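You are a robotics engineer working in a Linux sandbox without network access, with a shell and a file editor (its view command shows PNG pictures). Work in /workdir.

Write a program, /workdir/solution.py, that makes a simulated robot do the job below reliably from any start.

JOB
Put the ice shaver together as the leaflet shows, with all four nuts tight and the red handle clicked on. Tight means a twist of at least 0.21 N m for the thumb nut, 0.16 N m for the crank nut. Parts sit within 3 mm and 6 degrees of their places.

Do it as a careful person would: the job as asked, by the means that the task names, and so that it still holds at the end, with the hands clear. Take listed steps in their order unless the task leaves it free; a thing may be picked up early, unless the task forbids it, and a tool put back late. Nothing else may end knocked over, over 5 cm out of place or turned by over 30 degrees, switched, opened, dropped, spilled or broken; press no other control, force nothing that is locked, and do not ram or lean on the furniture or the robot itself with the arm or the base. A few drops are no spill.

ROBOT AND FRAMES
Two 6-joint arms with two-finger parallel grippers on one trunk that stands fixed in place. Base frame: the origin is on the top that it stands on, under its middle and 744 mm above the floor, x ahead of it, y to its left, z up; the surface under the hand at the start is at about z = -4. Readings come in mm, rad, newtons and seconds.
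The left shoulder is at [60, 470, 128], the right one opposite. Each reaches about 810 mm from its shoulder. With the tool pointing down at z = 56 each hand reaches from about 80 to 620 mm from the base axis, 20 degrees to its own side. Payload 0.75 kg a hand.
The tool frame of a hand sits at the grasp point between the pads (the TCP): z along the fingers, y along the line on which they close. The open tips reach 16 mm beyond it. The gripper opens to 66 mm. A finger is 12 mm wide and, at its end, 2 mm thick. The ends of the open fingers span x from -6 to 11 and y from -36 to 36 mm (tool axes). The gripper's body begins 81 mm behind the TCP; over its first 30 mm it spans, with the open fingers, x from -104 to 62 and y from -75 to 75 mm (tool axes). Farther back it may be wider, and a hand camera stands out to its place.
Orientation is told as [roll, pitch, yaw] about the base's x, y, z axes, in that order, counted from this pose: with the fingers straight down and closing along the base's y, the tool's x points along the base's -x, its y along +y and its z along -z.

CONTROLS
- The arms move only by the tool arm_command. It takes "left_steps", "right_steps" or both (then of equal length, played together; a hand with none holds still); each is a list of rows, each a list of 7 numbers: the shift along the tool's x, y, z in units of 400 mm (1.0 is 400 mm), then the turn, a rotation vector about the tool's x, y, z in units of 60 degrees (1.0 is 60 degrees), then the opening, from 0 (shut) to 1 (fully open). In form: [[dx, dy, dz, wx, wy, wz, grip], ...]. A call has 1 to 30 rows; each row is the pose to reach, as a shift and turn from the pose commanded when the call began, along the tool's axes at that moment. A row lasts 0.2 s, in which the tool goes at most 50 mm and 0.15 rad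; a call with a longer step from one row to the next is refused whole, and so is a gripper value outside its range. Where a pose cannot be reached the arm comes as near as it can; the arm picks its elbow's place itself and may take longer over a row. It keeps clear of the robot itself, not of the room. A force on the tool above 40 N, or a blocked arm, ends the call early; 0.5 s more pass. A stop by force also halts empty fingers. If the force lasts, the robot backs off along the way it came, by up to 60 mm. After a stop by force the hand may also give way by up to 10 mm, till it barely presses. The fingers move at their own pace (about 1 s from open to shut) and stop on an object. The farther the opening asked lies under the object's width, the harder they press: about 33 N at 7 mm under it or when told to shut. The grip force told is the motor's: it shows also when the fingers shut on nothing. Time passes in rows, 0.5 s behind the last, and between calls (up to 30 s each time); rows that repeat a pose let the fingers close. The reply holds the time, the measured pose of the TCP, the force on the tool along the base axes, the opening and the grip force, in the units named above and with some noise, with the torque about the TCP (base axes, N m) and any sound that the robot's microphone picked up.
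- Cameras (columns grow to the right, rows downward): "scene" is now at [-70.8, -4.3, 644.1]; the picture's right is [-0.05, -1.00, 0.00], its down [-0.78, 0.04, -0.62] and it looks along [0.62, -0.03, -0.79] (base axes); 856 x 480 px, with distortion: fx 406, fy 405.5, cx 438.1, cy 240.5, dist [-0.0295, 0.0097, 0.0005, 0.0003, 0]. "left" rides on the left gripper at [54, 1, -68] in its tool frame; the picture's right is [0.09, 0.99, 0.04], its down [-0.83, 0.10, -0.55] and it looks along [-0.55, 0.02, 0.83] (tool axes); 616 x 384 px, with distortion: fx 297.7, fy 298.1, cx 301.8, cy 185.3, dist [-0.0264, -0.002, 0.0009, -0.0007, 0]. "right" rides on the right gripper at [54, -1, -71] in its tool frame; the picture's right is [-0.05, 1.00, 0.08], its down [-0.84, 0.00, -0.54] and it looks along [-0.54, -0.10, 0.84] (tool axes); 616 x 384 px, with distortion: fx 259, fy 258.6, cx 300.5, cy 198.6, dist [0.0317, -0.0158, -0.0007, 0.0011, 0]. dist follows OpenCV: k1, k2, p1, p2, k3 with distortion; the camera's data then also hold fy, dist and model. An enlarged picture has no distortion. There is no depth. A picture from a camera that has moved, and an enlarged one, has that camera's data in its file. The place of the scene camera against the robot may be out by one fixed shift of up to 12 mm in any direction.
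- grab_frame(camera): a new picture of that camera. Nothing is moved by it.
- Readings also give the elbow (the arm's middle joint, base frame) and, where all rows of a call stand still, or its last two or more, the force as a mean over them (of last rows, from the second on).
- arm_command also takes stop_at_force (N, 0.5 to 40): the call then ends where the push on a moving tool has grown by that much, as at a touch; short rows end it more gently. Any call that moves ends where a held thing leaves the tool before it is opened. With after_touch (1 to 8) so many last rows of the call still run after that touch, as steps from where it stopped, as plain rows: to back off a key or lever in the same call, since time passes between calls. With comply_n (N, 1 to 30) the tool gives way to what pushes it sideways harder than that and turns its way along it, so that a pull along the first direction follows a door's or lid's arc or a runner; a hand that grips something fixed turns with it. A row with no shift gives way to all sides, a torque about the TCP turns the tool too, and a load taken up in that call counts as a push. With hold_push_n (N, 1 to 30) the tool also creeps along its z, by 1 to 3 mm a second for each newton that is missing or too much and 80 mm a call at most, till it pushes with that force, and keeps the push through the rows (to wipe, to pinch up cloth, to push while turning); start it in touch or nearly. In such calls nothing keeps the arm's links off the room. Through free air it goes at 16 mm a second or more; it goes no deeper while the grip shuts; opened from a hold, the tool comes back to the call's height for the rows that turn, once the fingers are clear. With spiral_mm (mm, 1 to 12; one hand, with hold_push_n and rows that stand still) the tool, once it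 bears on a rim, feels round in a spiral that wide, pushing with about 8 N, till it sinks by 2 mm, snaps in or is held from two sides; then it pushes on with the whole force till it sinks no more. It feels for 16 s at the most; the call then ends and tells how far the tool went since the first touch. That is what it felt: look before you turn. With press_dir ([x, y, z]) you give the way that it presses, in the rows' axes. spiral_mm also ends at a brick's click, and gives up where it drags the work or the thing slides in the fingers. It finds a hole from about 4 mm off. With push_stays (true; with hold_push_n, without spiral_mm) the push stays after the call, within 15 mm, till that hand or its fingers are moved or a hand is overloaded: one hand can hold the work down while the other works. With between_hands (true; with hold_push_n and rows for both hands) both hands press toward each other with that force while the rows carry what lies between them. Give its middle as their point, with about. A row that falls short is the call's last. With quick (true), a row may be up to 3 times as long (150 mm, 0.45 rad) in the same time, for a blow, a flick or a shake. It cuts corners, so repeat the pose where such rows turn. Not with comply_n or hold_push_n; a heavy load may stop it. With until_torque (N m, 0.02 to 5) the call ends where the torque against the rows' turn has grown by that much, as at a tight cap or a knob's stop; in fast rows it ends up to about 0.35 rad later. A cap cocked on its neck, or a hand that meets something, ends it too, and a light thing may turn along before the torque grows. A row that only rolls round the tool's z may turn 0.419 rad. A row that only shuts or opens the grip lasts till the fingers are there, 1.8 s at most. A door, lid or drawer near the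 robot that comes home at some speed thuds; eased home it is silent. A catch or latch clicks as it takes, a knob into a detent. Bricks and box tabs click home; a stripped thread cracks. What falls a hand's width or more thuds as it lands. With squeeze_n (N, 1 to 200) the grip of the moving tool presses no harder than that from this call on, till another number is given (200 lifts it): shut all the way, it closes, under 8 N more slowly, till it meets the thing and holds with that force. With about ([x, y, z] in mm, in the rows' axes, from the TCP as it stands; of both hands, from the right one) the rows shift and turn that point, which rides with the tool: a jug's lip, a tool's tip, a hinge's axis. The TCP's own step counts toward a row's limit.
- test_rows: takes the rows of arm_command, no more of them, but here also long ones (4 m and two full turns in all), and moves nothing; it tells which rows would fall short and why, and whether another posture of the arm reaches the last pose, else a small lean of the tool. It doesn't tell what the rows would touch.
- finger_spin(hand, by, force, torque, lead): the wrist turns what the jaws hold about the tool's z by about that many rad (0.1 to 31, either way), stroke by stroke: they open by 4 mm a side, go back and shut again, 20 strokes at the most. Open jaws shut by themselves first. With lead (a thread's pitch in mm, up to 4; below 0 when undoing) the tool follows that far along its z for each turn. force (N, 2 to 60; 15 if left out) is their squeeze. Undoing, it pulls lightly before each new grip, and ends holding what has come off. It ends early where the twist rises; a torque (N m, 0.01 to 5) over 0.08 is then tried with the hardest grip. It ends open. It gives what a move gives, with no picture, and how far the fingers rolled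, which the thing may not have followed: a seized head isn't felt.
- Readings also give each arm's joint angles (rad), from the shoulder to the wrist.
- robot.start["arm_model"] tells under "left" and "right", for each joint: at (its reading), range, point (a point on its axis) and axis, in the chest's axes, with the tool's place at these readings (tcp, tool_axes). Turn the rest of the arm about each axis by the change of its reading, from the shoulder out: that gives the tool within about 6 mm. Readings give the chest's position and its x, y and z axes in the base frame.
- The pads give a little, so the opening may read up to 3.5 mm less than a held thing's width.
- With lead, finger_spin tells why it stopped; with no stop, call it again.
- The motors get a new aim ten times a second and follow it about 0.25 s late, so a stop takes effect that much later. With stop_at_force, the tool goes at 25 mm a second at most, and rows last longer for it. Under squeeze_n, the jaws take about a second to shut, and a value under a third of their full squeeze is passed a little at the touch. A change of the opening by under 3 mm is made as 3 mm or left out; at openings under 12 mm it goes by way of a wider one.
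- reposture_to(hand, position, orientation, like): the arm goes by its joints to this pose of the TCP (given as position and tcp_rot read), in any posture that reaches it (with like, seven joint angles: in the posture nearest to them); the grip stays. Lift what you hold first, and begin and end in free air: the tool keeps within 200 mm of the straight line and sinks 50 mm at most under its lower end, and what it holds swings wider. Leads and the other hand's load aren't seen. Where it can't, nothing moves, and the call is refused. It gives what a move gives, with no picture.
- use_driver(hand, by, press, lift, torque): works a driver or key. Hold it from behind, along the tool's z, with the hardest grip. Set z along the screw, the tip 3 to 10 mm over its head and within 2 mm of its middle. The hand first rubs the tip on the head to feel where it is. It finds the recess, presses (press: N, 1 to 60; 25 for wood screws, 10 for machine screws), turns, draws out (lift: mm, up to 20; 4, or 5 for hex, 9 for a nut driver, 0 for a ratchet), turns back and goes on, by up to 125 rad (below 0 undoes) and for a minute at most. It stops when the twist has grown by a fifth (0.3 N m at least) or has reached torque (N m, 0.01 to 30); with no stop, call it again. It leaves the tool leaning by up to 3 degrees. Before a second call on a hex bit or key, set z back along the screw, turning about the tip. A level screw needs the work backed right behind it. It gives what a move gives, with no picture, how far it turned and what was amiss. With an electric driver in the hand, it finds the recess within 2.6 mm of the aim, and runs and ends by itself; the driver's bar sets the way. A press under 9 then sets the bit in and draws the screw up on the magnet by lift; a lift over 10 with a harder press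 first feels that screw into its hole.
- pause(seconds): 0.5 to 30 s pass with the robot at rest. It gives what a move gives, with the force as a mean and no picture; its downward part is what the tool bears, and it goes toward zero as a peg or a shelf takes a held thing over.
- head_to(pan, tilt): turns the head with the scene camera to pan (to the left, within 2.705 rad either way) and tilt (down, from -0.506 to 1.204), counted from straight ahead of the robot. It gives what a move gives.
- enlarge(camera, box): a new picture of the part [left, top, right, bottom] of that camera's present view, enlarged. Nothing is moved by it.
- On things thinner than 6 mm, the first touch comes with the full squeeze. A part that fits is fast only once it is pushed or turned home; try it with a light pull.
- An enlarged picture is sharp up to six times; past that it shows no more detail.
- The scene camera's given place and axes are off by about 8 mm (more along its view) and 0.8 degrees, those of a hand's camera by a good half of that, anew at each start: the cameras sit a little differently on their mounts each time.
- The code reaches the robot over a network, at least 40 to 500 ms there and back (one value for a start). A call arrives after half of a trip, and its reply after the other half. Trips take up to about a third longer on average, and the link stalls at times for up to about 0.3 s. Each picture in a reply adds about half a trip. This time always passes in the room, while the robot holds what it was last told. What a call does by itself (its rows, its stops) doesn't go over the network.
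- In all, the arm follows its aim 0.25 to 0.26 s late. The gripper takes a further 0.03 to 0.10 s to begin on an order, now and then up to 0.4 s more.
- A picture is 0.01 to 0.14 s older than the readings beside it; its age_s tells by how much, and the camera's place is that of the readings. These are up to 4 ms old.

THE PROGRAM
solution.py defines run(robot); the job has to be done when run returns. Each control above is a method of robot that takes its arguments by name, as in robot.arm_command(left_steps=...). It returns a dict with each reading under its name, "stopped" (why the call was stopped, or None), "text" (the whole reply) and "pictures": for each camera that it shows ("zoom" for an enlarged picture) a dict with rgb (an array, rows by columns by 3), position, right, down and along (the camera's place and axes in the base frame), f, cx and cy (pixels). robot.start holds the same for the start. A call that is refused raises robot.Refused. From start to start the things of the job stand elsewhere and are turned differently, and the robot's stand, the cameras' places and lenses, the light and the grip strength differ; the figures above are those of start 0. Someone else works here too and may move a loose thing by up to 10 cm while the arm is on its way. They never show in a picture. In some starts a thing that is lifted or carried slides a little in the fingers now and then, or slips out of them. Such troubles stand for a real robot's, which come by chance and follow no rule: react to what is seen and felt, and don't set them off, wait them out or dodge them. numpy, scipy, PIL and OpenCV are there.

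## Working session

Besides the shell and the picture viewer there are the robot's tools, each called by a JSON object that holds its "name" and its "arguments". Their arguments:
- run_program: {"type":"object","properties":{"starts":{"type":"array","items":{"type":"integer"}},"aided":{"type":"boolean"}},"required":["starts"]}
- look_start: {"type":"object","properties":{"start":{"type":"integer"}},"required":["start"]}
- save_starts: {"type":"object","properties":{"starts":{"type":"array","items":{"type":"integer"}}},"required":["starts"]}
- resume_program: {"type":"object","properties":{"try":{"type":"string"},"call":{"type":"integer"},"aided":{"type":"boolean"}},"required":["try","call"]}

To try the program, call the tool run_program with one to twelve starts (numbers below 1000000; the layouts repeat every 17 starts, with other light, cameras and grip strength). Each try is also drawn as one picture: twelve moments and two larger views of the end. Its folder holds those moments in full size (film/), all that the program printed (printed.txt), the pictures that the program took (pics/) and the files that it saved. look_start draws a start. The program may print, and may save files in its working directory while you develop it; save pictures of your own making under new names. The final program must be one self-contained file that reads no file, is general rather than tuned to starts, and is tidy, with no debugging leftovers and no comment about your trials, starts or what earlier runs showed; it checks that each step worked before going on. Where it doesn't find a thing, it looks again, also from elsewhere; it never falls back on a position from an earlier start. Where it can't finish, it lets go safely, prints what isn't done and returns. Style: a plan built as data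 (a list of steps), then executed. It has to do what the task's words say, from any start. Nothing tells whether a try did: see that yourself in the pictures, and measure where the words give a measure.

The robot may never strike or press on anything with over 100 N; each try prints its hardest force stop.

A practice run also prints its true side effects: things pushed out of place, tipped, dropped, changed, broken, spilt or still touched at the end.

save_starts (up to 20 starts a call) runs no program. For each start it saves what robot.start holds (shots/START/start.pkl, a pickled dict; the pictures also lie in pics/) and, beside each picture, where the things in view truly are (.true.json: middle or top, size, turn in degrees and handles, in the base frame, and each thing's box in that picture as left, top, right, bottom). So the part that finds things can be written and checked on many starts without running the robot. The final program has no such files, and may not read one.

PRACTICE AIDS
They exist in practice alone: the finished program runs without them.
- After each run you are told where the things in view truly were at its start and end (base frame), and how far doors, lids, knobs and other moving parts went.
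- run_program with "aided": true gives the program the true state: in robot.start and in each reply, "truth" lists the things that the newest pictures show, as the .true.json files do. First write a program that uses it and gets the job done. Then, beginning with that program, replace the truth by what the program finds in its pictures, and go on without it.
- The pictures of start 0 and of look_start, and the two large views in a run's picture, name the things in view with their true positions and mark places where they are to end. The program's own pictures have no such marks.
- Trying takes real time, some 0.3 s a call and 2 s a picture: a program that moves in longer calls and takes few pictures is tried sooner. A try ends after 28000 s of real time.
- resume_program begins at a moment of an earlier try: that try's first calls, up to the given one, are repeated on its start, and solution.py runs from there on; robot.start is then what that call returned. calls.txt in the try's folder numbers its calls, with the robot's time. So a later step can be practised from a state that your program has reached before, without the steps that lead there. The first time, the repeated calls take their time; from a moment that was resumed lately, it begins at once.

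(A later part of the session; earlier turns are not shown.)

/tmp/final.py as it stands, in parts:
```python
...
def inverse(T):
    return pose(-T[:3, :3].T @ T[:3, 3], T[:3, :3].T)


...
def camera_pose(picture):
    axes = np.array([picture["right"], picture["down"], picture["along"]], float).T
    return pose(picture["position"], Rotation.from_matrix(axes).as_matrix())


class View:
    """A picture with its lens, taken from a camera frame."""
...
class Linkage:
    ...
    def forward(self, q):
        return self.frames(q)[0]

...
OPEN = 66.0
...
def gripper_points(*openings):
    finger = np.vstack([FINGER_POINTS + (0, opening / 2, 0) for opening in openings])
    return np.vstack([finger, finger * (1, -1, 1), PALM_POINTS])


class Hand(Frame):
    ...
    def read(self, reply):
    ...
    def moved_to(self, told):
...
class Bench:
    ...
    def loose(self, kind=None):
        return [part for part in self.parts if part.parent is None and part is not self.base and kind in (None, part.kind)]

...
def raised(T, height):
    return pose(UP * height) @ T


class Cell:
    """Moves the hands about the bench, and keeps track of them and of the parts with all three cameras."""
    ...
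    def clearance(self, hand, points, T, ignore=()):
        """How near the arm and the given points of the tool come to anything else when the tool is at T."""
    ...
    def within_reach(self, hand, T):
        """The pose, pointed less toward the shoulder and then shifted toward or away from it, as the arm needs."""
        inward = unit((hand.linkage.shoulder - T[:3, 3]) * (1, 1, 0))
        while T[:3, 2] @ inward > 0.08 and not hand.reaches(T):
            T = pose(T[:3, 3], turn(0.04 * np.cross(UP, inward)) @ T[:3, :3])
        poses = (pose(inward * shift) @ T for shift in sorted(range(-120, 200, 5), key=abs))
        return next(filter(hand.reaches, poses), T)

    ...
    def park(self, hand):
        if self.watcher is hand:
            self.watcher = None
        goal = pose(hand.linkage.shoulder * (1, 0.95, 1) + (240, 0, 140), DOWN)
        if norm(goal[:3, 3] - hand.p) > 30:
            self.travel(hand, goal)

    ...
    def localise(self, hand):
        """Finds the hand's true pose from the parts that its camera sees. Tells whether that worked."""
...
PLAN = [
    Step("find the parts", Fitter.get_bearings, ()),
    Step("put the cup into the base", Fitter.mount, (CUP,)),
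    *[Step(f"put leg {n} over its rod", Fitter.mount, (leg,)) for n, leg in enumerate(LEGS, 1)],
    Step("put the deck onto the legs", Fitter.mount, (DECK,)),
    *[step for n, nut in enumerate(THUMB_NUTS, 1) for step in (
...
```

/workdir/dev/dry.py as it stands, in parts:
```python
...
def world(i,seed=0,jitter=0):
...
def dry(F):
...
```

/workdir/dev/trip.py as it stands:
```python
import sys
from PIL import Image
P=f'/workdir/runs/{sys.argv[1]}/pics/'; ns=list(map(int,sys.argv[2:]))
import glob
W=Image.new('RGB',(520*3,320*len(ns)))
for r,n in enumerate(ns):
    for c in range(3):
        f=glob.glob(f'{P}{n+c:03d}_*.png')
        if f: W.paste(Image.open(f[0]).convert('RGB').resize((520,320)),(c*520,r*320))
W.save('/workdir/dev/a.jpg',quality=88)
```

{"name": "run_program", "arguments": {"starts": [228,229,230,231,232,233,234,235,236,237,238,244]}}

```text
start 228: the program ran to its end; ended at 2088 s after 1761 calls; force stops 0; side effects: none; picture: runs/063_start228/film.png
truly, at the start (base frame, mm): shaver base middle [381.0, -116.0, 58.0], turned -87.0 degrees; steel ice cup middle [439.0, -365.0, 31.0], turned -121.0 degrees; shaver leg middle [484.0, 248.0, 46.0], turned 137.0 degrees; shaver leg middle [422.0, 259.0, 46.0], turned 46.0 degrees; shaver leg middle [361.0, 294.0, 46.0], turned 57.0 degrees; shaver deck middle [435.0, 109.0, 17.0], turned 88.0 degrees; grating disc middle [458.0, -285.0, 12.0], turned -42.0 degrees; ice chamber middle [304.0, 48.0, 36.0], turned 178.0 degrees; spiked pusher middle [430.0, -474.0, 67.0], turned -129.0 degrees; chamber head middle [363.0, -410.0, 15.0], turned -99.0 degrees; brass bush middle [375.0, -280.0, 15.0], turned -24.0 degrees; crank arm middle [303.0, -301.0, 26.0], turned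 -95.0 degrees; thumb nut middle [301.0, 277.0, 11.0], turned -52.0 degrees; thumb nut middle [285.0, 201.0, 11.0], turned 94.0 degrees; thumb nut middle [302.0, 141.0, 11.0], turned -110.0 degrees; crank nut middle [273.0, -410.0, 11.0], turned -52.0 degrees
truly, at the end (base frame, mm): shaver base middle [381.0, -116.0, 58.0], turned -87.0 degrees; steel ice cup middle [383.0, -116.0, 40.0], turned -154.0 degrees; shaver leg middle [345.0, -187.0, 55.0], turned 47.0 degrees; shaver leg middle [338.0, -49.0, 55.0], turned -52.0 degrees; shaver leg middle [462.0, -112.0, 55.0], turned -48.0 degrees; shaver deck middle [373.0, -133.0, 112.0], turned 153.0 degrees; grating disc middle [383.0, -115.0, 115.0], turned 1.0 degrees; ice chamber middle [382.0, -116.0, 144.0], turned 141.0 degrees; spiked pusher middle [382.0, -116.0, 178.0], turned -8.0 degrees; chamber head middle [382.0, -116.0, 182.0], turned -76.0 degrees; brass bush middle [382.0, -116.0, 193.0], turned -35.0 degrees; crank arm middle [347.0, -98.0, 221.0], turned 153.0 degrees; thumb nut middle [345.0, -187.0, 115.0], turned -88.0 degrees; thumb nut middle [338.0, -49.0, 115.0], turned 148.0 degrees; thumb nut middle [461.0, -112.0, 115.0], turned 156.0 degrees; crank nut middle [380.0, -115.0, 237.0], turned 155.0 degrees
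The ice shaver is put together.

start 229: the program ran to its end; ended at 2929 s after 1922 calls; force stops 0; side effects: none; picture: runs/063_start229/film.png
truly, at the start (base frame, mm): shaver base middle [345.0, -134.0, 53.0], turned -92.0 degrees; steel ice cup middle [269.0, 52.0, 29.0], turned -44.0 degrees; shaver leg middle [423.0, 241.0, 42.0], turned -153.0 degrees; shaver leg middle [360.0, 243.0, 42.0], turned -83.0 degrees; shaver leg middle [321.0, 235.0, 42.0], turned -130.0 degrees; shaver deck middle [370.0, 113.0, 16.0], turned 97.0 degrees; grating disc middle [325.0, -404.0, 11.0], turned -174.0 degrees; ice chamber middle [400.0, -415.0, 33.0], turned 76.0 degrees; spiked pusher middle [394.0, -485.0, 61.0], turned -60.0 degrees; chamber head middle [408.0, -334.0, 14.0], turned -71.0 degrees; brass bush middle [323.0, -307.0, 14.0], turned 49.0 degrees; crank arm middle [281.0, -328.0, 24.0], turned -95.0 degrees; thumb nut middle [265.0, 194.0, 11.0], turned 117.0 degrees; thumb nut middle [255.0, -436.0, 11.0], turned -106.0 degrees; thumb nut middle [241.0, 140.0, 11.0], turned -75.0 degrees; crank nut middle [254.0, 237.0, 11.0], turned 71.0 degrees
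truly, at the end (base frame, mm): shaver base middle [345.0, -135.0, 53.0], turned -92.0 degrees; steel ice cup middle [346.0, -134.0, 36.0], turned -146.0 degrees; shaver leg middle [311.0, -71.0, 50.0], turned 133.0 degrees; shaver leg middle [307.0, -195.0, 50.0], turned 155.0 degrees; shaver leg middle [418.0, -137.0, 50.0], turned 78.0 degrees; shaver deck middle [335.0, -151.0, 102.0], turned 148.0 degrees; grating disc middle [345.0, -135.0, 105.0], turned -126.0 degrees; ice chamber middle [345.0, -136.0, 131.0], turned 119.0 degrees; spiked pusher middle [345.0, -136.0, 161.0], turned -6.0 degrees; chamber head middle [344.0, -136.0, 165.0], turned -59.0 degrees; brass bush middle [344.0, -136.0, 174.0], turned 74.0 degrees; crank arm middle [314.0, -118.0, 200.0], turned 150.0 degrees; thumb nut middle [311.0, -71.0, 104.0], turned -32.0 degrees; thumb nut middle [307.0, -196.0, 104.0], turned -180.0 degrees; thumb nut middle [417.0, -137.0, 104.0], turned 106.0 degrees; crank nut middle [343.0, -135.0, 215.0], turned -78.0 degrees
put leg 2 over its rod: the right arm stopped: stopped in row 4 (right hand): the held thing left the tool; the commanded pose is now the measured one
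put the chamber onto the disc: the chamber is not where it was
The ice shaver is put together.

start 230: the program ran to its end; ended at 2504 s after 1668 calls; force stops 0; side effects: none; picture: runs/063_start230/film.png
truly, at the start (base frame, mm): shaver base middle [340.0, -78.0, 52.0], turned -103.0 degrees; steel ice cup middle [298.0, 88.0, 28.0], turned -3.0 degrees; shaver leg middle [468.0, 264.0, 42.0], turned 37.0 degrees; shaver leg middle [415.0, 274.0, 42.0], turned 167.0 degrees; shaver leg middle [354.0, 279.0, 42.0], turned 61.0 degrees; shaver deck middle [427.0, 132.0, 16.0], turned -153.0 degrees; grating disc middle [334.0, -315.0, 11.0], turned 130.0 degrees; ice chamber middle [410.0, -312.0, 33.0], turned 11.0 degrees; spiked pusher middle [392.0, -394.0, 61.0], turned -10.0 degrees; chamber head middle [413.0, -231.0, 14.0], turned 62.0 degrees; brass bush middle [345.0, -258.0, 14.0], turned -125.0 degrees; crank arm middle [280.0, -256.0, 24.0], turned -94.0 degrees; thumb nut middle [276.0, -364.0, 10.0], turned 16.0 degrees; thumb nut middle [295.0, 251.0, 10.0], turned -129.0 degrees; thumb nut middle [316.0, 174.0, 10.0], turned 1.0 degrees; crank nut middle [287.0, 293.0, 10.0], turned -129.0 degrees
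truly, at the end (base frame, mm): shaver base middle [341.0, -77.0, 52.0], turned -103.0 degrees; steel ice cup middle [341.0, -76.0, 36.0], turned -32.0 degrees; shaver leg middle [291.0, -130.0, 50.0], turned -39.0 degrees; shaver leg middle [320.0, -9.0, 50.0], turned 138.0 degrees; shaver deck middle [328.0, -90.0, 101.0], turned 137.0 degrees; grating disc middle [341.0, -77.0, 104.0], turned -171.0 degrees; ice chamber middle [341.0, -77.0, 130.0], turned 22.0 degrees; spiked pusher middle [341.0, -77.0, 160.0], turned 90.0 degrees; chamber head middle [340.0, -77.0, 164.0], turned -18.0 degrees; brass bush middle [341.0, -77.0, 173.0], turned -129.0 degrees; crank arm middle [315.0, -53.0, 199.0], turned 137.0 degrees; thumb nut middle [292.0, -130.0, 103.0], turned 31.0 degrees; thumb nut middle [319.0, -9.0, 103.0], turned -163.0 degrees; crank nut middle [340.0, -76.0, 213.0], turned 164.0 degrees; crank handle middle [287.0, -27.0, 213.0], turned -105.0 degrees; napkin middle [347.0, 466.0, 15.0], its own corners [[347.0, 447.0, -4.0], [381.0, 370.0, 6.0], [355.0, 356.0, -4.0], [250.0, 561.0, -4.0]], 31% lying open
The ice shaver is put together.

start 231: the program ran to its end; ended at 1113 s after 850 calls; force stops 0; side effects: none; picture: runs/063_start231/film.png
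truly, at the start (base frame, mm): shaver base middle [297.0, -100.0, 46.0], turned -106.0 degrees; steel ice cup middle [298.0, 80.0, 23.0], turned -92.0 degrees; shaver leg middle [467.0, 259.0, 36.0], turned -75.0 degrees; shaver leg middle [418.0, 271.0, 36.0], turned 132.0 degrees; shaver leg middle [379.0, 280.0, 36.0], turned -7.0 degrees; shaver deck middle [416.0, 135.0, 10.0], turned 65.0 degrees; grating disc middle [299.0, -395.0, 6.0], turned -115.0 degrees; ice chamber middle [381.0, -395.0, 27.0], turned 39.0 degrees; spiked pusher middle [372.0, -485.0, 55.0], turned 154.0 degrees; chamber head middle [390.0, -312.0, 8.0], turned -100.0 degrees; brass bush middle [309.0, -321.0, 9.0], turned 40.0 degrees; crank arm middle [254.0, -320.0, 18.0], turned -96.0 degrees; thumb nut middle [309.0, 276.0, 5.0], turned -109.0 degrees; thumb nut middle [318.0, 201.0, 5.0], turned -156.0 degrees; thumb nut middle [311.0, 160.0, 5.0], turned 42.0 degrees; crank nut middle [234.0, -425.0, 5.0], turned 35.0 degrees
truly, at the end (base frame, mm): shaver base middle [297.0, -100.0, 46.0], turned -107.0 degrees; steel ice cup middle [297.0, -101.0, 30.0], turned -126.0 degrees; shaver leg middle [246.0, -148.0, 44.0], turned -176.0 degrees; shaver leg middle [281.0, -32.0, 44.0], turned 97.0 degrees; shaver leg middle [365.0, -120.0, 44.0], turned -127.0 degrees; shaver deck middle [293.0, -84.0, 94.0], turned 13.0 degrees; grating disc middle [299.0, -395.0, 6.0], turned -115.0 degrees; ice chamber middle [381.0, -395.0, 27.0], turned 39.0 degrees; spiked pusher middle [372.0, -485.0, 55.0], turned 154.0 degrees; chamber head middle [390.0, -312.0, 8.0], turned -100.0 degrees; brass bush middle [309.0, -321.0, 9.0], turned 40.0 degrees; crank arm middle [254.0, -320.0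, 18.0], turned -96.0 degrees; thumb nut middle [246.0, -149.0, 103.0], turned -169.0 degrees; thumb nut middle [281.0, -32.0, 96.0], turned -145.0 degrees; thumb nut middle [365.0, -121.0, 96.0], turned 53.0 degrees; crank nut middle [234.0, -425.0, 5.0], turned 35.0 degrees
put thumb nut 3 onto its rod: the thumb nut does not sit right
put thumb nut 3 onto its rod: the right hand has no free way
put thumb nut 3 onto its rod: the right hand has no free way
put thumb nut 3 onto its rod: the right hand has no free way
put thumb nut 3 onto its rod: the right hand has no free way
put thumb nut 3 onto its rod: the right hand has no free way
put thumb nut 3 onto its rod: the right hand has no free way
put thumb nut 3 onto its rod: the right hand has no free way
let go safely: the right hand has no free way
let go safely: the right hand has no free way
let go safely: the right hand has no free way
let go safely: the right hand has no free way
let go safely: the right hand has no free way
let go safely: the right hand has no free way
let go safely: the right hand has no free way
let go safely: the right hand has no free way
Not done: put thumb nut 3 onto its rod; tighten thumb nut 3; put the grating disc into the deck; put the chamber onto the disc; put the pusher into the chamber; put the head onto the chamber; put the bush into the head; press the bush home; put the crank onto the shaft; put the crank nut onto the shaft; put the handle onto the crank; click the handle on; tighten the crank nut; leave the crank pointing the right way; take the hands clear and look the shaver over

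start 232: the program ran to its end; ended at 2757 s after 1812 calls; force stops 0; side effects: none; picture: runs/063_start232/film.png
truly, at the start (base frame, mm): shaver base middle [323.0, -98.0, 58.0], turned -100.0 degrees; steel ice cup middle [268.0, 84.0, 32.0], turned -10.0 degrees; shaver leg middle [457.0, 283.0, 47.0], turned -84.0 degrees; shaver leg middle [424.0, 290.0, 47.0], turned -18.0 degrees; shaver leg middle [379.0, 281.0, 47.0], turned -130.0 degrees; shaver deck middle [396.0, 137.0, 19.0], turned 96.0 degrees; grating disc middle [362.0, -254.0, 13.0], turned 112.0 degrees; ice chamber middle [362.0, -342.0, 38.0], turned 145.0 degrees; spiked pusher middle [376.0, -443.0, 68.0], turned -10.0 degrees; chamber head middle [297.0, -378.0, 17.0], turned -8.0 degrees; brass bush middle [302.0, -262.0, 17.0], turned 166.0 degrees; crank arm middle [235.0, -291.0, 27.0], turned -88.0 degrees; thumb nut middle [290.0, 295.0, 13.0], turned -25.0 degrees; thumb nut middle [216.0, -400.0, 13.0], turned -103.0 degrees; thumb nut middle [287.0, 170.0, 13.0], turned -51.0 degrees; crank nut middle [283.0, 248.0, 13.0], turned 170.0 degrees
truly, at the end (base frame, mm): shaver base middle [324.0, -98.0, 58.0], turned -100.0 degrees; steel ice cup middle [323.0, -97.0, 41.0], turned -37.0 degrees; shaver leg middle [273.0, -157.0, 55.0], turned -174.0 degrees; shaver leg middle [297.0, -24.0, 55.0], turned -64.0 degrees; shaver leg middle [400.0, -111.0, 55.0], turned 96.0 degrees; shaver deck middle [310.0, -113.0, 111.0], turned 140.0 degrees; grating disc middle [324.0, -98.0, 114.0], turned 117.0 degrees; ice chamber middle [323.0, -99.0, 143.0], turned 164.0 degrees; spiked pusher middle [323.0, -99.0, 175.0], turned 76.0 degrees; chamber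 head middle [323.0, -99.0, 179.0], turned 28.0 degrees; brass bush middle [322.0, -98.0, 189.0], turned 177.0 degrees; crank arm middle [294.0, -73.0, 217.0], turned 138.0 degrees; thumb nut middle [297.0, -25.0, 114.0], turned -148.0 degrees; thumb nut middle [273.0, -157.0, 114.0], turned -169.0 degrees; thumb nut middle [400.0, -112.0, 114.0], turned -155.0 degrees; crank nut middle [321.0, -97.0, 233.0], turned -22.0 degrees
put the deck onto the legs: the right arm stopped: stopped in row 4 (right hand): the held thing left the tool; the commanded pose is now the measured one
put thumb nut 1 onto its rod: the thumb nut is not where it was
put the pusher into the chamber: the pusher has left the hand
The ice shaver is put together.

start 233: the program ran to its end; ended at 2442 s after 1699 calls; force stops 0; side effects: none; picture: runs/063_start233/film.png
truly, at the start (base frame, mm): shaver base middle [351.0, -100.0, 57.0], turned -88.0 degrees; steel ice cup middle [287.0, 71.0, 32.0], turned 74.0 degrees; shaver leg middle [480.0, 246.0, 46.0], turned -15.0 degrees; shaver leg middle [412.0, 261.0, 46.0], turned 104.0 degrees; shaver leg middle [349.0, 298.0, 46.0], turned 153.0 degrees; shaver deck middle [419.0, 129.0, 18.0], turned -26.0 degrees; grating disc middle [396.0, -266.0, 13.0], turned 164.0 degrees; ice chamber middle [387.0, -341.0, 37.0], turned -99.0 degrees; spiked pusher middle [395.0, -443.0, 66.0], turned 157.0 degrees; chamber head middle [307.0, -356.0, 16.0], turned -8.0 degrees; brass bush middle [314.0, -268.0, 17.0], turned -144.0 degrees; crank arm middle [249.0, -300.0, 26.0], turned -86.0 degrees; thumb nut middle [300.0, 295.0, 12.0], turned -41.0 degrees; thumb nut middle [244.0, -413.0, 12.0], turned 142.0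 degrees; thumb nut middle [295.0, 143.0, 12.0], turned 164.0 degrees; crank nut middle [322.0, 216.0, 12.0], turned -42.0 degrees
truly, at the end (base frame, mm): shaver base middle [351.0, -100.0, 57.0], turned -89.0 degrees; steel ice cup middle [350.0, -100.0, 40.0], turned 58.0 degrees; shaver leg middle [314.0, -167.0, 54.0], turned -95.0 degrees; shaver leg middle [312.0, -34.0, 54.0], turned 74.0 degrees; shaver leg middle [428.0, -97.0, 54.0], turned 77.0 degrees; shaver deck middle [371.0, -99.0, 109.0], turned -89.0 degrees; grating disc middle [353.0, -99.0, 112.0], turned 162.0 degrees; ice chamber middle [353.0, -101.0, 140.0], turned -81.0 degrees; spiked pusher middle [353.0, -101.0, 172.0], turned -128.0 degrees; chamber head middle [352.0, -101.0, 176.0], turned 8.0 degrees; brass bush middle [352.0, -101.0, 186.0], turned -143.0 degrees; crank arm middle [320.0, -82.0, 214.0], turned 149.0 degrees; thumb nut middle [311.0, -35.0, 112.0], turned 6.0 degrees; thumb nut middle [315.0, -167.0, 112.0], turned -55.0 degrees; crank nut middle [351.0, -100.0, 229.0], turned -125.0 degrees; crank handle middle [285.0, -61.0, 230.0], turned 126.0 degrees
The ice shaver is put together.

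start 234: the program ran to its end; ended at 2627 s after 1941 calls; force stops 0; side effects: none; picture: runs/063_start234/film.png
truly, at the start (base frame, mm): shaver base middle [352.0, -62.0, 55.0], turned -79.0 degrees; steel ice cup middle [285.0, 126.0, 31.0], turned -68.0 degrees; shaver leg middle [449.0, 284.0, 45.0], turned 26.0 degrees; shaver leg middle [397.0, 325.0, 45.0], turned 145.0 degrees; shaver leg middle [336.0, 332.0, 45.0], turned 134.0 degrees; shaver deck middle [403.0, 192.0, 19.0], turned -84.0 degrees; grating disc middle [318.0, -332.0, 14.0], turned -60.0 degrees; ice chamber middle [409.0, -318.0, 36.0], turned 34.0 degrees; spiked pusher middle [379.0, -401.0, 63.0], turned -105.0 degrees; chamber head middle [405.0, -228.0, 17.0], turned 179.0 degrees; brass bush middle [348.0, -237.0, 17.0], turned -32.0 degrees; crank arm middle [305.0, -220.0, 26.0], turned -90.0 degrees; thumb nut middle [288.0, 322.0, 13.0], turned -10.0 degrees; thumb nut middle [265.0, 277.0, 13.0], turned -129.0 degrees; thumb nut middle [287.0, 197.0, 13.0], turned -80.0 degrees; crank nut middle [248.0, -327.0, 13.0], turned -31.0 degrees
truly, at the end (base frame, mm): shaver base middle [352.0, -62.0, 55.0], turned -80.0 degrees; steel ice cup middle [351.0, -62.0, 39.0], turned -85.0 degrees; shaver leg middle [327.0, -129.0, 52.0], turned -36.0 degrees; shaver leg middle [306.0, -6.0, 52.0], turned 99.0 degrees; shaver deck middle [370.0, -59.0, 103.0], turned -80.0 degrees; grating disc middle [353.0, -61.0, 106.0], turned -8.0 degrees; ice chamber middle [353.0, -62.0, 132.0], turned 42.0 degrees; spiked pusher middle [353.0, -62.0, 162.0], turned 11.0 degrees; chamber head middle [352.0, -62.0, 166.0], turned 172.0 degrees; brass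 bush middle [353.0, -62.0, 175.0], turned -24.0 degrees; crank arm middle [319.0, -51.0, 200.0], turned 161.0 degrees; thumb nut middle [328.0, -129.0, 106.0], turned 175.0 degrees; thumb nut middle [306.0, -7.0, 106.0], turned 67.0 degrees; thumb nut middle [422.0, -49.0, 106.0], turned -59.0 degrees; crank nut middle [351.0, -62.0, 215.0], turned -51.0 degrees; crank handle middle [284.0, -38.0, 215.0], turned 134.0 degrees
put the grating disc into the deck: the disc does not go home
The ice shaver is put together.

start 235: the program ran to its end; ended at 2800 s after 1746 calls; force stops 0; side effects: none; picture: runs/063_start235/film.png
truly, at the start (base frame, mm): shaver base middle [369.0, -111.0, 59.0], turned -85.0 degrees; steel ice cup middle [281.0, 58.0, 34.0], turned 94.0 degrees; shaver leg middle [476.0, 247.0, 48.0], turned -63.0 degrees; shaver leg middle [393.0, 251.0, 48.0], turned 165.0 degrees; shaver leg middle [322.0, 267.0, 48.0], turned -90.0 degrees; shaver deck middle [401.0, 132.0, 21.0], turned 85.0 degrees; grating disc middle [402.0, -268.0, 16.0], turned -7.0 degrees; ice chamber middle [403.0, -351.0, 39.0], turned -72.0 degrees; spiked pusher middle [399.0, -479.0, 68.0], turned -63.0 degrees; chamber head middle [334.0, -403.0, 19.0], turned -63.0 degrees; brass bush middle [346.0, -278.0, 20.0], turned 25.0 degrees; crank arm middle [280.0, -302.0, 29.0], turned -91.0 degrees; thumb nut middle [279.0, 256.0, 15.0], turned -7.0 degrees; thumb nut middle [252.0, 217.0, 15.0], turned -111.0 degrees; thumb nut middle [270.0, 157.0, 15.0], turned -45.0 degrees; crank nut middle [263.0, -408.0, 15.0], turned 107.0 degrees
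truly, at the end (base frame, mm): shaver base middle [369.0, -111.0, 59.0], turned -85.0 degrees; steel ice cup middle [370.0, -110.0, 42.0], turned 155.0 degrees; shaver leg middle [337.0, -179.0, 57.0], turned -51.0 degrees; shaver leg middle [327.0, -49.0, 57.0], turned 136.0 degrees; shaver leg middle [444.0, -104.0, 57.0], turned -168.0 degrees; shaver deck middle [358.0, -96.0, 110.0], turned 35.0 degrees; grating disc middle [369.0, -111.0, 113.0], turned -6.0 degrees; ice chamber middle [369.0, -112.0, 141.0], turned -43.0 degrees; spiked pusher middle [369.0, -113.0, 172.0], turned 91.0 degrees; chamber head middle [368.0, -113.0, 176.0], turned -21.0 degrees; brass bush middle [369.0, -113.0, 186.0], turned 25.0 degrees; crank arm middle [335.0, -97.0, 213.0], turned 155.0 degrees; thumb nut middle [326.0, -49.0, 113.0], turned -94.0 degrees; thumb nut middle [337.0, -179.0, 113.0], turned -103.0 degrees; thumb nut middle [444.0, -105.0, 113.0], turned -148.0 degrees; crank nut middle [367.0, -112.0, 228.0], turned -20.0 degrees
put thumb nut 2 onto its rod: the left arm stopped: stopped in row 5 (left hand): the held thing left the tool; the commanded pose is now the measured one
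put thumb nut 3 onto its rod: the left arm stopped: stopped in row 4 (left hand): the held thing left the tool; the commanded pose is now the measured one
put thumb nut 3 onto its rod: the right arm stopped: stopped in row 1 (left hand): the held thing left the tool; the commanded pose is now the measured one
The ice shaver is put together.

start 236: the program ran to its end; ended at 2022 s after 1805 calls; force stops 0; side effects: none; picture: runs/063_start236/film.png
truly, at the start (base frame, mm): shaver base middle [280.0, -139.0, 56.0], turned -82.0 degrees; steel ice cup middle [334.0, -409.0, 31.0], turned -1.0 degrees; shaver leg middle [409.0, 240.0, 45.0], turned -177.0 degrees; shaver leg middle [350.0, 250.0, 45.0], turned -28.0 degrees; shaver leg middle [297.0, 251.0, 45.0], turned 79.0 degrees; shaver deck middle [354.0, 115.0, 18.0], turned -93.0 degrees; grating disc middle [341.0, -323.0, 13.0], turned -84.0 degrees; ice chamber middle [220.0, 82.0, 36.0], turned -106.0 degrees; spiked pusher middle [333.0, -502.0, 65.0], turned -53.0 degrees; chamber head middle [260.0, -395.0, 16.0], turned -147.0 degrees; brass bush middle [259.0, -328.0, 16.0], turned -69.0 degrees; crank arm middle [205.0, -329.0, 26.0], turned -90.0 degrees; thumb nut middle [232.0, 254.0, 12.0], turned -107.0 degrees; thumb nut middle [222.0, 213.0, 12.0], turned 6.0 degrees; thumb nut middle [230.0, 169.0, 12.0], turned -8.0 degrees; crank nut middle [214.0, -433.0, 12.0], turned 59.0 degrees
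truly, at the end (base frame, mm): shaver base middle [281.0, -139.0, 56.0], turned -82.0 degrees; steel ice cup middle [281.0, -139.0, 39.0], turned 29.0 degrees; shaver leg middle [252.0, -209.0, 53.0], turned 127.0 degrees; shaver leg middle [235.0, -80.0, 53.0], turned -73.0 degrees; shaver leg middle [355.0, -129.0, 53.0], turned -23.0 degrees; shaver deck middle [299.0, -136.0, 107.0], turned -82.0 degrees; grating disc middle [282.0, -139.0, 110.0], turned -25.0 degrees; ice chamber middle [282.0, -139.0, 137.0], turned -156.0 degrees; spiked pusher middle [281.0, -138.0, 168.0], turned -35.0 degrees; chamber head middle [281.0, -138.0, 172.0], turned -167.0 degrees; brass bush middle [281.0, -138.0, 182.0], turned -57.0 degrees; crank arm middle [246.0, -125.0, 208.0], turned 159.0 degrees; thumb nut middle [253.0, -209.0, 109.0], turned -37.0 degrees; thumb nut middle [235.0, -80.0, 109.0], turned -12.0 degrees; thumb nut middle [355.0, -129.0, 109.0], turned 90.0 degrees; crank nut middle [279.0, -138.0, 224.0], turned 66.0 degrees
leave the crank pointing the right way: the crank points the wrong way
The ice shaver is put together.

start 237: the program ran to its end; ended at 2526 s after 1878 calls; force stops 0; side effects: none; picture: runs/063_start237/film.png
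truly, at the start (base frame, mm): shaver base middle [384.0, -79.0, 55.0], turned -104.0 degrees; steel ice cup middle [309.0, 69.0, 31.0], turned -121.0 degrees; shaver leg middle [470.0, 309.0, 45.0], turned -155.0 degrees; shaver leg middle [424.0, 298.0, 45.0], turned -117.0 degrees; shaver leg middle [368.0, 272.0, 45.0], turned -110.0 degrees; shaver deck middle [436.0, 174.0, 18.0], turned 93.0 degrees; grating disc middle [457.0, -280.0, 13.0], turned -127.0 degrees; ice chamber middle [461.0, -383.0, 36.0], turned -100.0 degrees; spiked pusher middle [461.0, -450.0, 64.0], turned 128.0 degrees; chamber head middle [385.0, -363.0, 16.0], turned -113.0 degrees; brass bush middle [392.0, -276.0, 16.0], turned -91.0 degrees; crank arm middle [327.0, -303.0, 26.0], turned -89.0 degrees; thumb nut middle [281.0, 274.0, 12.0], turned -50.0 degrees; thumb nut middle [284.0, 215.0, 12.0], turned 155.0 degrees; thumb nut middle [333.0, -381.0, 12.0], turned 33.0 degrees; crank nut middle [308.0, 140.0, 12.0], turned 139.0 degrees
truly, at the end (base frame, mm): shaver base middle [384.0, -80.0, 55.0], turned -104.0 degrees; steel ice cup middle [384.0, -79.0, 39.0], turned -154.0 degrees; shaver leg middle [333.0, -133.0, 53.0], turned 160.0 degrees; shaver leg middle [364.0, -9.0, 53.0], turned -164.0 degrees; shaver leg middle [457.0, -97.0, 53.0], turned 129.0 degrees; shaver deck middle [379.0, -62.0, 106.0], turned 16.0 degrees; grating disc middle [385.0, -80.0, 109.0], turned -115.0 degrees; ice chamber middle [385.0, -81.0, 136.0], turned -6.0 degrees; spiked pusher middle [385.0, -81.0, 166.0], turned 43.0 degrees; chamber head middle [384.0, -81.0, 171.0], turned -94.0 degrees; brass bush middle [385.0, -81.0, 180.0], turned -86.0 degrees; crank arm middle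 [359.0, -55.0, 207.0], turned 134.0 degrees; thumb nut middle [364.0, -8.0, 108.0], turned 48.0 degrees; thumb nut middle [456.0, -97.0, 108.0], turned -140.0 degrees; thumb nut middle [333.0, -133.0, 108.0], turned 11.0 degrees; crank nut middle [384.0, -80.0, 222.0], turned 5.0 degrees
The ice shaver is put together.

start 238: the program ran to its end; ended at 2408 s after 1949 calls; force stops 0; side effects: none; picture: runs/063_start238/film.png
truly, at the start (base frame, mm): shaver base middle [351.0, -42.0, 53.0], turned -94.0 degrees; steel ice cup middle [420.0, -330.0, 29.0], turned -54.0 degrees; shaver leg middle [450.0, 342.0, 43.0], turned 14.0 degrees; shaver leg middle [392.0, 310.0, 43.0], turned -58.0 degrees; shaver leg middle [320.0, 347.0, 43.0], turned -179.0 degrees; shaver deck middle [402.0, 197.0, 16.0], turned -52.0 degrees; grating disc middle [415.0, -221.0, 12.0], turned 89.0 degrees; ice chamber middle [277.0, 139.0, 34.0], turned 128.0 degrees; spiked pusher middle [416.0, -401.0, 62.0], turned 128.0 degrees; chamber head middle [341.0, -349.0, 14.0], turned 174.0 degrees; brass bush middle [358.0, -229.0, 15.0], turned 71.0 degrees; crank arm middle [304.0, -253.0, 24.0], turned -98.0 degrees; thumb nut middle [271.0, -331.0, 11.0], turned -20.0 degrees; thumb nut middle [266.0, 274.0, 11.0], turned -10.0 degrees; thumb nut middle [281.0, 225.0, 11.0], turned 10.0 degrees; crank nut middle [264.0, 319.0, 11.0], turned -90.0 degrees
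truly, at the end (base frame, mm): shaver base middle [352.0, -42.0, 53.0], turned -94.0 degrees; steel ice cup middle [351.0, -43.0, 37.0], turned -9.0 degrees; shaver leg middle [311.0, -101.0, 50.0], turned -53.0 degrees; shaver leg middle [320.0, 23.0, 50.0], turned -83.0 degrees; shaver leg middle [423.0, -48.0, 50.0], turned 69.0 degrees; shaver deck middle [369.0, -43.0, 102.0], turned -95.0 degrees; grating disc middle [352.0, -42.0, 105.0], turned 84.0 degrees; ice chamber middle [352.0, -42.0, 131.0], turned 87.0 degrees; spiked pusher middle [352.0, -42.0, 161.0], turned 44.0 degrees; chamber head middle [351.0, -42.0, 165.0], turned 179.0 degrees; brass bush middle [351.0, -42.0, 174.0], turned 76.0 degrees; crank arm middle [322.0, -22.0, 199.0], turned 145.0 degrees; thumb nut middle [311.0, -101.0, 104.0], turned -20.0 degrees; thumb nut middle [320.0, 23.0, 104.0], turned -102.0 degrees; crank nut middle [350.0, -41.0, 214.0], turned -85.0 degrees; crank handle middle [291.0, 0.0, 214.0], turned -60.0 degrees
The ice shaver is put together.

start 244: the program ran to its end; ended at 2334 s after 1914 calls; force stops 0; side effects: none; picture: runs/063_start244/film.png
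truly, at the start (base frame, mm): shaver base middle [357.0, -115.0, 55.0], turned -77.0 degrees; steel ice cup middle [295.0, 62.0, 31.0], turned 41.0 degrees; shaver leg middle [436.0, 258.0, 44.0], turned -162.0 degrees; shaver leg middle [381.0, 283.0, 44.0], turned -107.0 degrees; shaver leg middle [336.0, 259.0, 44.0], turned 149.0 degrees; shaver deck middle [410.0, 135.0, 18.0], turned 88.0 degrees; grating disc middle [454.0, -319.0, 13.0], turned -49.0 degrees; ice chamber middle [454.0, -388.0, 36.0], turned 141.0 degrees; spiked pusher middle [417.0, -476.0, 63.0], turned -129.0 degrees; chamber head middle [371.0, -379.0, 16.0], turned -144.0 degrees; brass bush middle [388.0, -298.0, 17.0], turned -123.0 degrees; crank arm middle [323.0, -318.0, 26.0], turned -94.0 degrees; thumb nut middle [295.0, 260.0, 13.0], turned 52.0 degrees; thumb nut middle [287.0, 220.0, 13.0], turned 45.0 degrees; thumb nut middle [303.0, -398.0, 13.0], turned -34.0 degrees; crank nut middle [264.0, 169.0, 13.0], turned 57.0 degrees
truly, at the end (base frame, mm): shaver base middle [356.0, -115.0, 55.0], turned -77.0 degrees; steel ice cup middle [355.0, -115.0, 39.0], turned -6.0 degrees; shaver leg middle [334.0, -183.0, 52.0], turned 93.0 degrees; shaver leg middle [307.0, -62.0, 52.0], turned -131.0 degrees; shaver leg middle [426.0, -100.0, 52.0], turned -2.0 degrees; shaver deck middle [344.0, -101.0, 103.0], turned 43.0 degrees; grating disc middle [357.0, -114.0, 106.0], turned -82.0 degrees; ice chamber middle [357.0, -114.0, 133.0], turned 149.0 degrees; spiked pusher middle [357.0, -114.0, 162.0], turned 115.0 degrees; chamber head middle [357.0, -114.0, 166.0], turned -120.0 degrees; brass bush middle [357.0, -114.0, 176.0], turned -130.0 degrees; crank arm middle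 [323.0, -104.0, 201.0], turned 164.0 degrees; thumb nut middle [307.0, -62.0, 106.0], turned -32.0 degrees; thumb nut middle [426.0, -99.0, 106.0], turned -43.0 degrees; thumb nut middle [334.0, -184.0, 106.0], turned -76.0 degrees; crank nut middle [356.0, -114.0, 216.0], turned -21.0 degrees
The ice shaver is put together.
```

```bash
cd /workdir; for d in runs/063_*; do echo -n "${d: -3} $(stat -c %y $d/pics | cut -c12-16)  "; done; echo; ls runs/063_start231/pics | grep png | sort -n | tail -50 | tr '\n' ' ' | sed 's/.png//g; s/_zoom/z/g; s/_right/R/g; s/_left/L/g'; tail -12 runs/063_start231/calls.txt
```

```text
228 07:55  229 08:37  230 08:19  231 06:31  232 08:20  233 08:17  234 09:05  235 08:12  236 08:02  237 08:46  238 08:40  244 08:23  
677z 684R 685z 686z 693R 694z 695z 703R 704z 705z 713R 714z 715z 722R 723z 724z 732R 733z 734z 741R 742z 743z 804R 805z 806z 812L 813z 815L 816z 820L 821z 829R 830L 831z 832z 839L 840z 841z 846L 847z 848z 853L 854z 855z 863L 864z 865z 870L 871z 872z 839 1101.0 s arm_command
840 1102.0 s arm_command
841 1103.2 s arm_command
842 1104.1 s arm_command
843 1105.3 s arm_command
844 1106.3 s arm_command
845 1107.5 s arm_command
846 1108.4 s arm_command
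847 1109.6 s arm_command
848 1110.5 s arm_command
849 1111.8 s arm_command
850 1112.7 s arm_command
```

View /workdir/runs/063_start231/film.png

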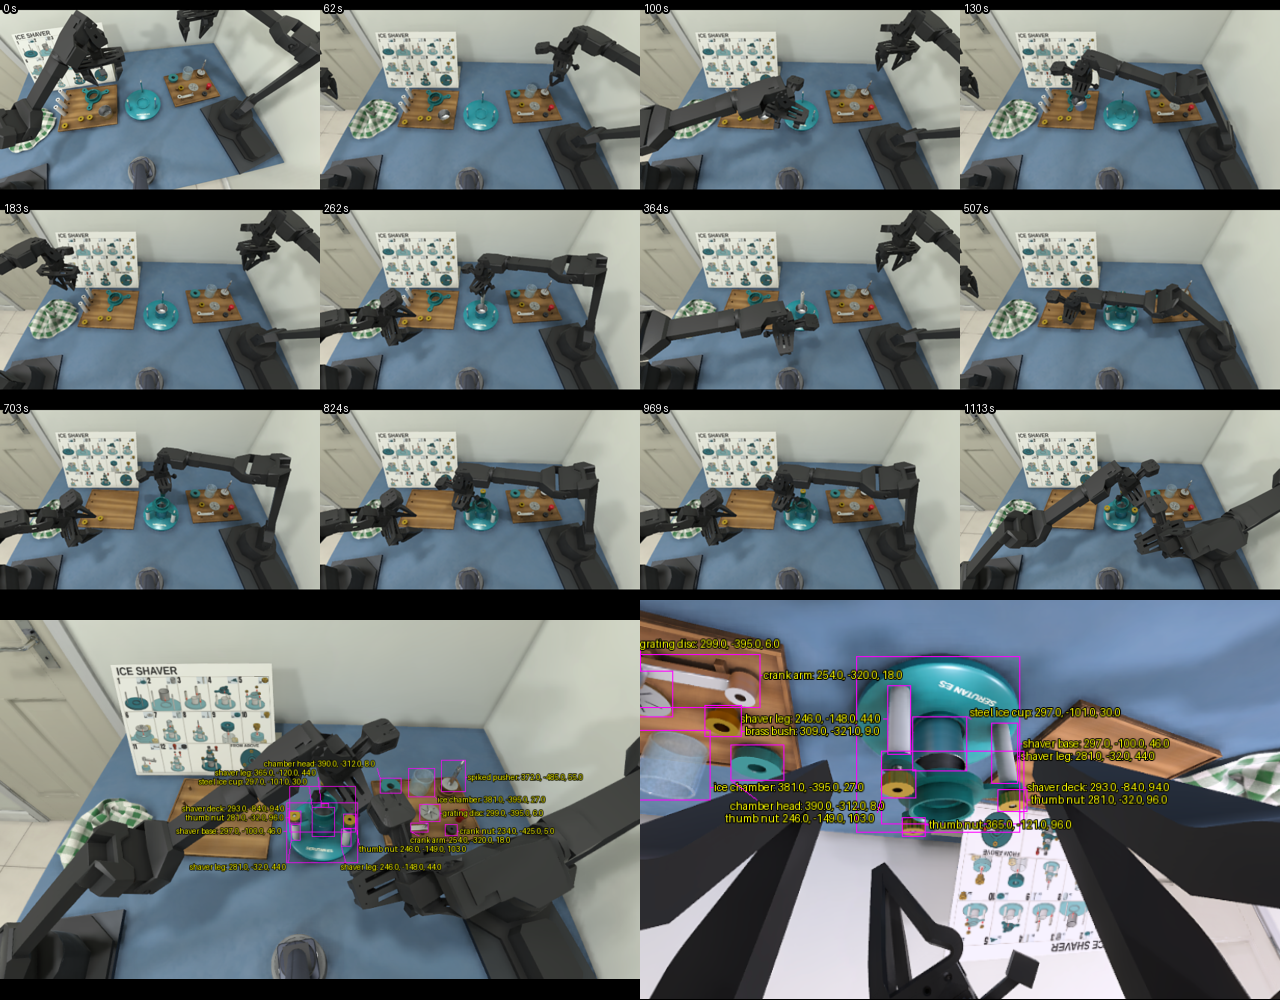

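```bash
cd /workdir && python3 dev/trip.py 063_start231 853 863 870; cat > /tmp/t2.py <<'EOF'
import sys; sys.argv=['x']
exec(open('/workdir/dev/dry.py').read())
P='/workdir/runs/063_start231/pics/'
F=world(10)
J=lambda n: json.load(open(P+n+'.json'))
print(J('000_right').keys())
B=F.bench
F.out=[]
for st in PLAN[:10]:
    F.step=st.name; F.kinds=[st.arguments[0].kind] if st.arguments else []
    st.action(F,*st.arguments)
print(F.step,F.out)
for h,n in ((F.left,'870_left'),(F.right,'872_zoom')):
    h.moved_to(camera_pose(J(n))@inverse(h.mount)); h.aim=h.q; print(h.side,h.p,h.q)
F.right.width=F.right.opening=OPEN
pickle.dump([(h.q) for h in F.hands],open('/tmp/q.pkl','wb'))
h=F.right; pts=gripper_points(OPEN)
for dz in range(0,200,20):
    T=F.within_reach(h,raised(h.T,dz))
    print(dz,T[:3,3],'all',round(F.clearance(h,pts,T)),'no left',round(F.clearance(h,pts,T,F.left.bodies)),'no post',round(F.clearance(h,pts,T,[F.post])))
F.watcher=h
for order in ((F.right,F.left),(F.left,F.right)):
    qs=[(x,x.q) for x in F.hands]; LOG.clear()
    try:
        for x in order: F.park(x)
        print([x.side for x in order],'ok')
    except Trouble as t: print([x.side for x in order],t,LOG[-1][:2])
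    for x,q in qs: x.aim=q; x.moved_to(x.linkage.forward(q))
EOF
python3 /tmp/t2.py
```

```text
dict_keys(['position', 'right', 'down', 'along', 'f', 'cx', 'cy', 'fy', 'dist', 'model', 'age_s'])
tighten thumb nut 2 ['cu:R20', 'le:L0', 'le:R0', 'le:L20', 'le:L0', 'le:R0', 'de:R40', 'tn:R30', 'tn:L10']
left [ 254.77 -143.34  148.98] [-1.32  1.13  0.21  0.17  1.42  0.02]
right [ 110.86 -142.92  187.45] [ 1.71  0.06  1.75 -0.51  1.32  1.62]
0 [ 110.86 -142.92  187.45] all 11 no left 60 no post 11
20 [ 110.86 -142.92  207.45] all 5 no left 60 no post 5
40 [ 110.86 -142.92  227.45] all 7 no left 60 no post 7
60 [ 110.86 -142.92  247.45] all 5 no left 60 no post 5
80 [ 110.86 -142.92  267.45] all 16 no left 60 no post 16
100 [ 110.86 -142.92  287.45] all 27 no left 60 no post 27
120 [ 110.86 -142.92  307.45] all 40 no left 60 no post 40
140 [ 110.86 -142.92  327.45] all 49 no left 60 no post 49
160 [ 110.86 -142.92  347.45] all 48 no left 60 no post 48
180 [ 110.86 -142.92  367.45] all 48 no left 60 no post 48
['right', 'left'] ok
['left', 'right'] ok
```

View /workdir/dev/a.jpg

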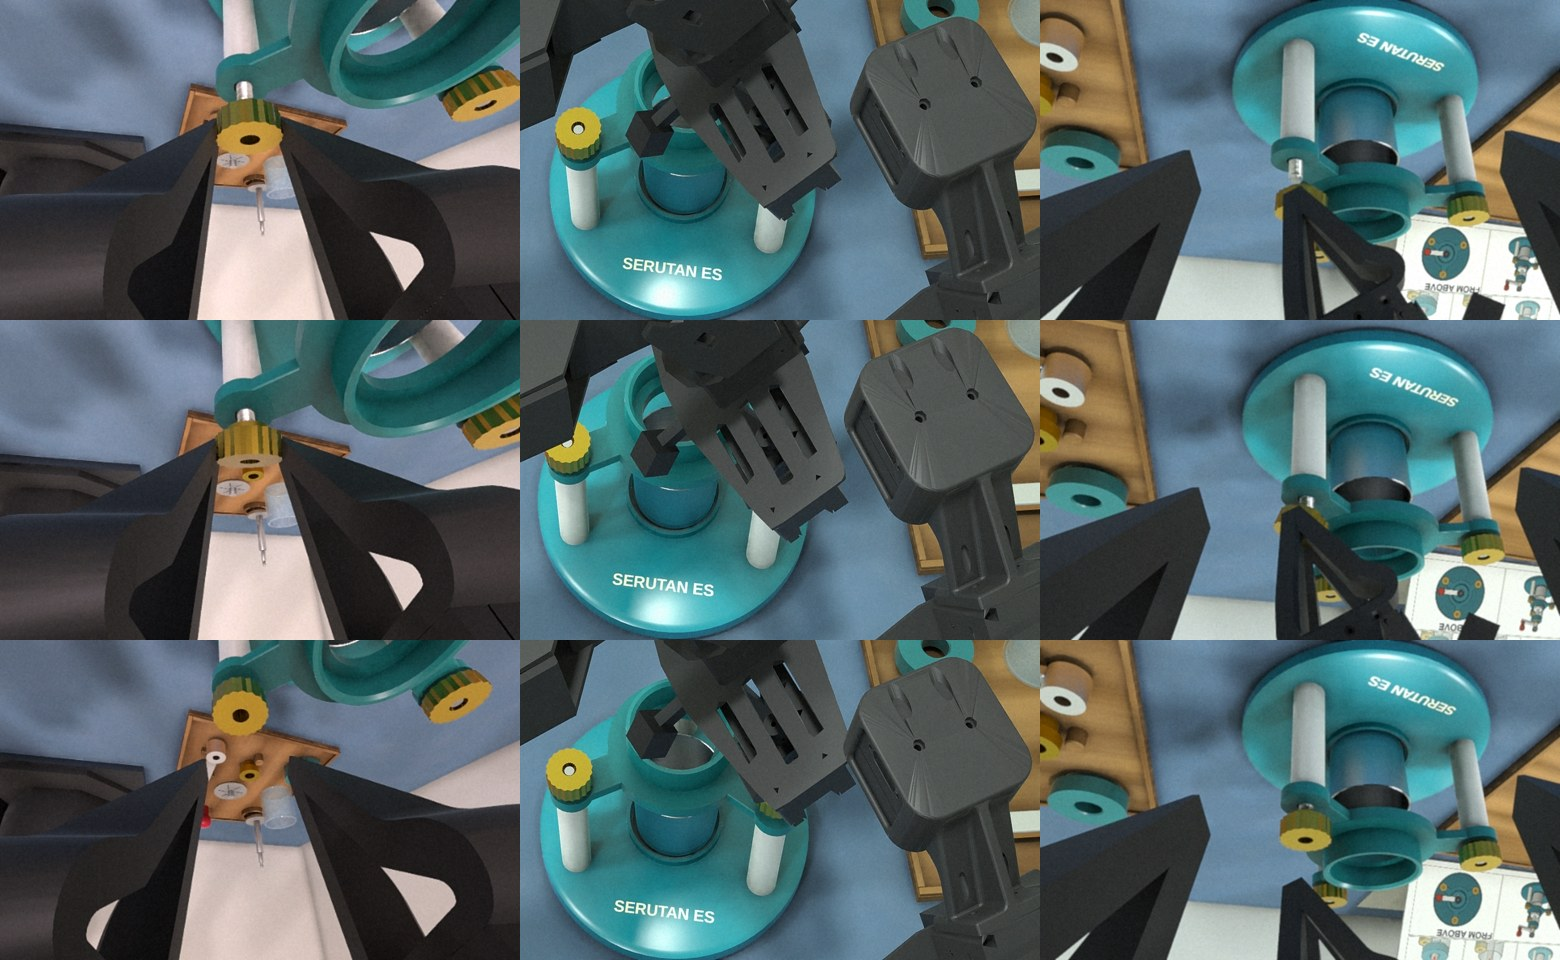

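```bash
cd /workdir && sed -i '/^pickle.dump/,$d' /tmp/t2.py && cat >> /tmp/t2.py <<'EOF'
from PIL import Image
def pic(n):
    d=J(n); d['rgb']=np.array(Image.open(P+n+'.png').convert('RGB')); return d
T0=json.load(open('shots/10/pics/000_scene.true.json'))['things'][0]; dz=46-T0['centre'][2]; print('dz',dz)
for b in [B.base]+B.loose()+B.trays: b.T[2,3]+=dz
B.table+=dz
for h,n in ((F.left,'870_left'),(F.right,'829_right')):
    v=View(pic(n),h.camera); h.view=lambda v=v: v
    for k in range(2): ok=Cell.localise(F,h)
    print(h.side,ok,round(LOG[-1][3],2),h.p)
F.left.width=F.left.opening=36
qs=[(x,x.q,x.errors.copy()) for x in F.hands]; rng=np.random.default_rng(0); CHECK=False
for k in range(10):
    res=[]; shift=rng.normal(0,5,(2,3))*(k>0)
    for order in ((F.right,F.left),(F.left,F.right)):
        for (x,q,e),s in zip(qs,shift):
            x.errors=e.copy(); x.errors[18:21]+=s; x.q=x.aim=q; x.moved_to(x.linkage.forward(q))
        gap=round(F.clearance(F.right,gripper_points(OPEN),F.right.T)); LOG.clear()
        try:
            for x in order: F.park(x)
            res.append(order[0].side+' first ok')
        except Trouble as t: res.append((order[0].side,str(t),LOG[-1][1]))
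    print(k,gap,res,flush=True)
EOF
timeout 400 python3 /tmp/t2.py
```

```text
dict_keys(['position', 'right', 'down', 'along', 'f', 'cx', 'cy', 'fy', 'dist', 'model', 'age_s'])
tighten thumb nut 2 ['cu:R20', 'le:L0', 'le:R0', 'le:L20', 'le:L0', 'le:R0', 'de:R40', 'tn:R30', 'tn:L10']
left [ 254.77 -143.34  148.98] [-1.32  1.13  0.21  0.17  1.42  0.02]
right [ 110.86 -142.92  187.45] [ 1.71  0.06  1.75 -0.51  1.32  1.62]
dz 0.0
left True 0.54 [ 251.38 -142.35  150.68]
right True 0.55 [ 101.36 -144.13  187.34]
0 13 ['right first ok', 'left first ok']
1 2 [('right', 'the right hand has no free way', [-27, -26, -24, -10, 2]), 'left first ok']
2 22 ['right first ok', 'left first ok']
3 16 [('right', 'the right hand has no free way', [-28, -22, -20, -8, 4]), 'left first ok']
4 7 ['right first ok', 'left first ok']
5 22 [('right', 'the right hand has no free way', [-22, -18, -14, -9, 4]), 'left first ok']
6 22 [('right', 'the right hand has no free way', [-28, -21, -18, -11, 1]), 'left first ok']
7 12 [('right', 'the right hand has no free way', [-28, -24, -19, -15, 0]), 'left first ok']
8 0 [('right', 'the right hand has no free way', [-27, -25, -24, -13, 1]), 'left first ok']
9 18 ['right first ok', 'left first ok']
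```

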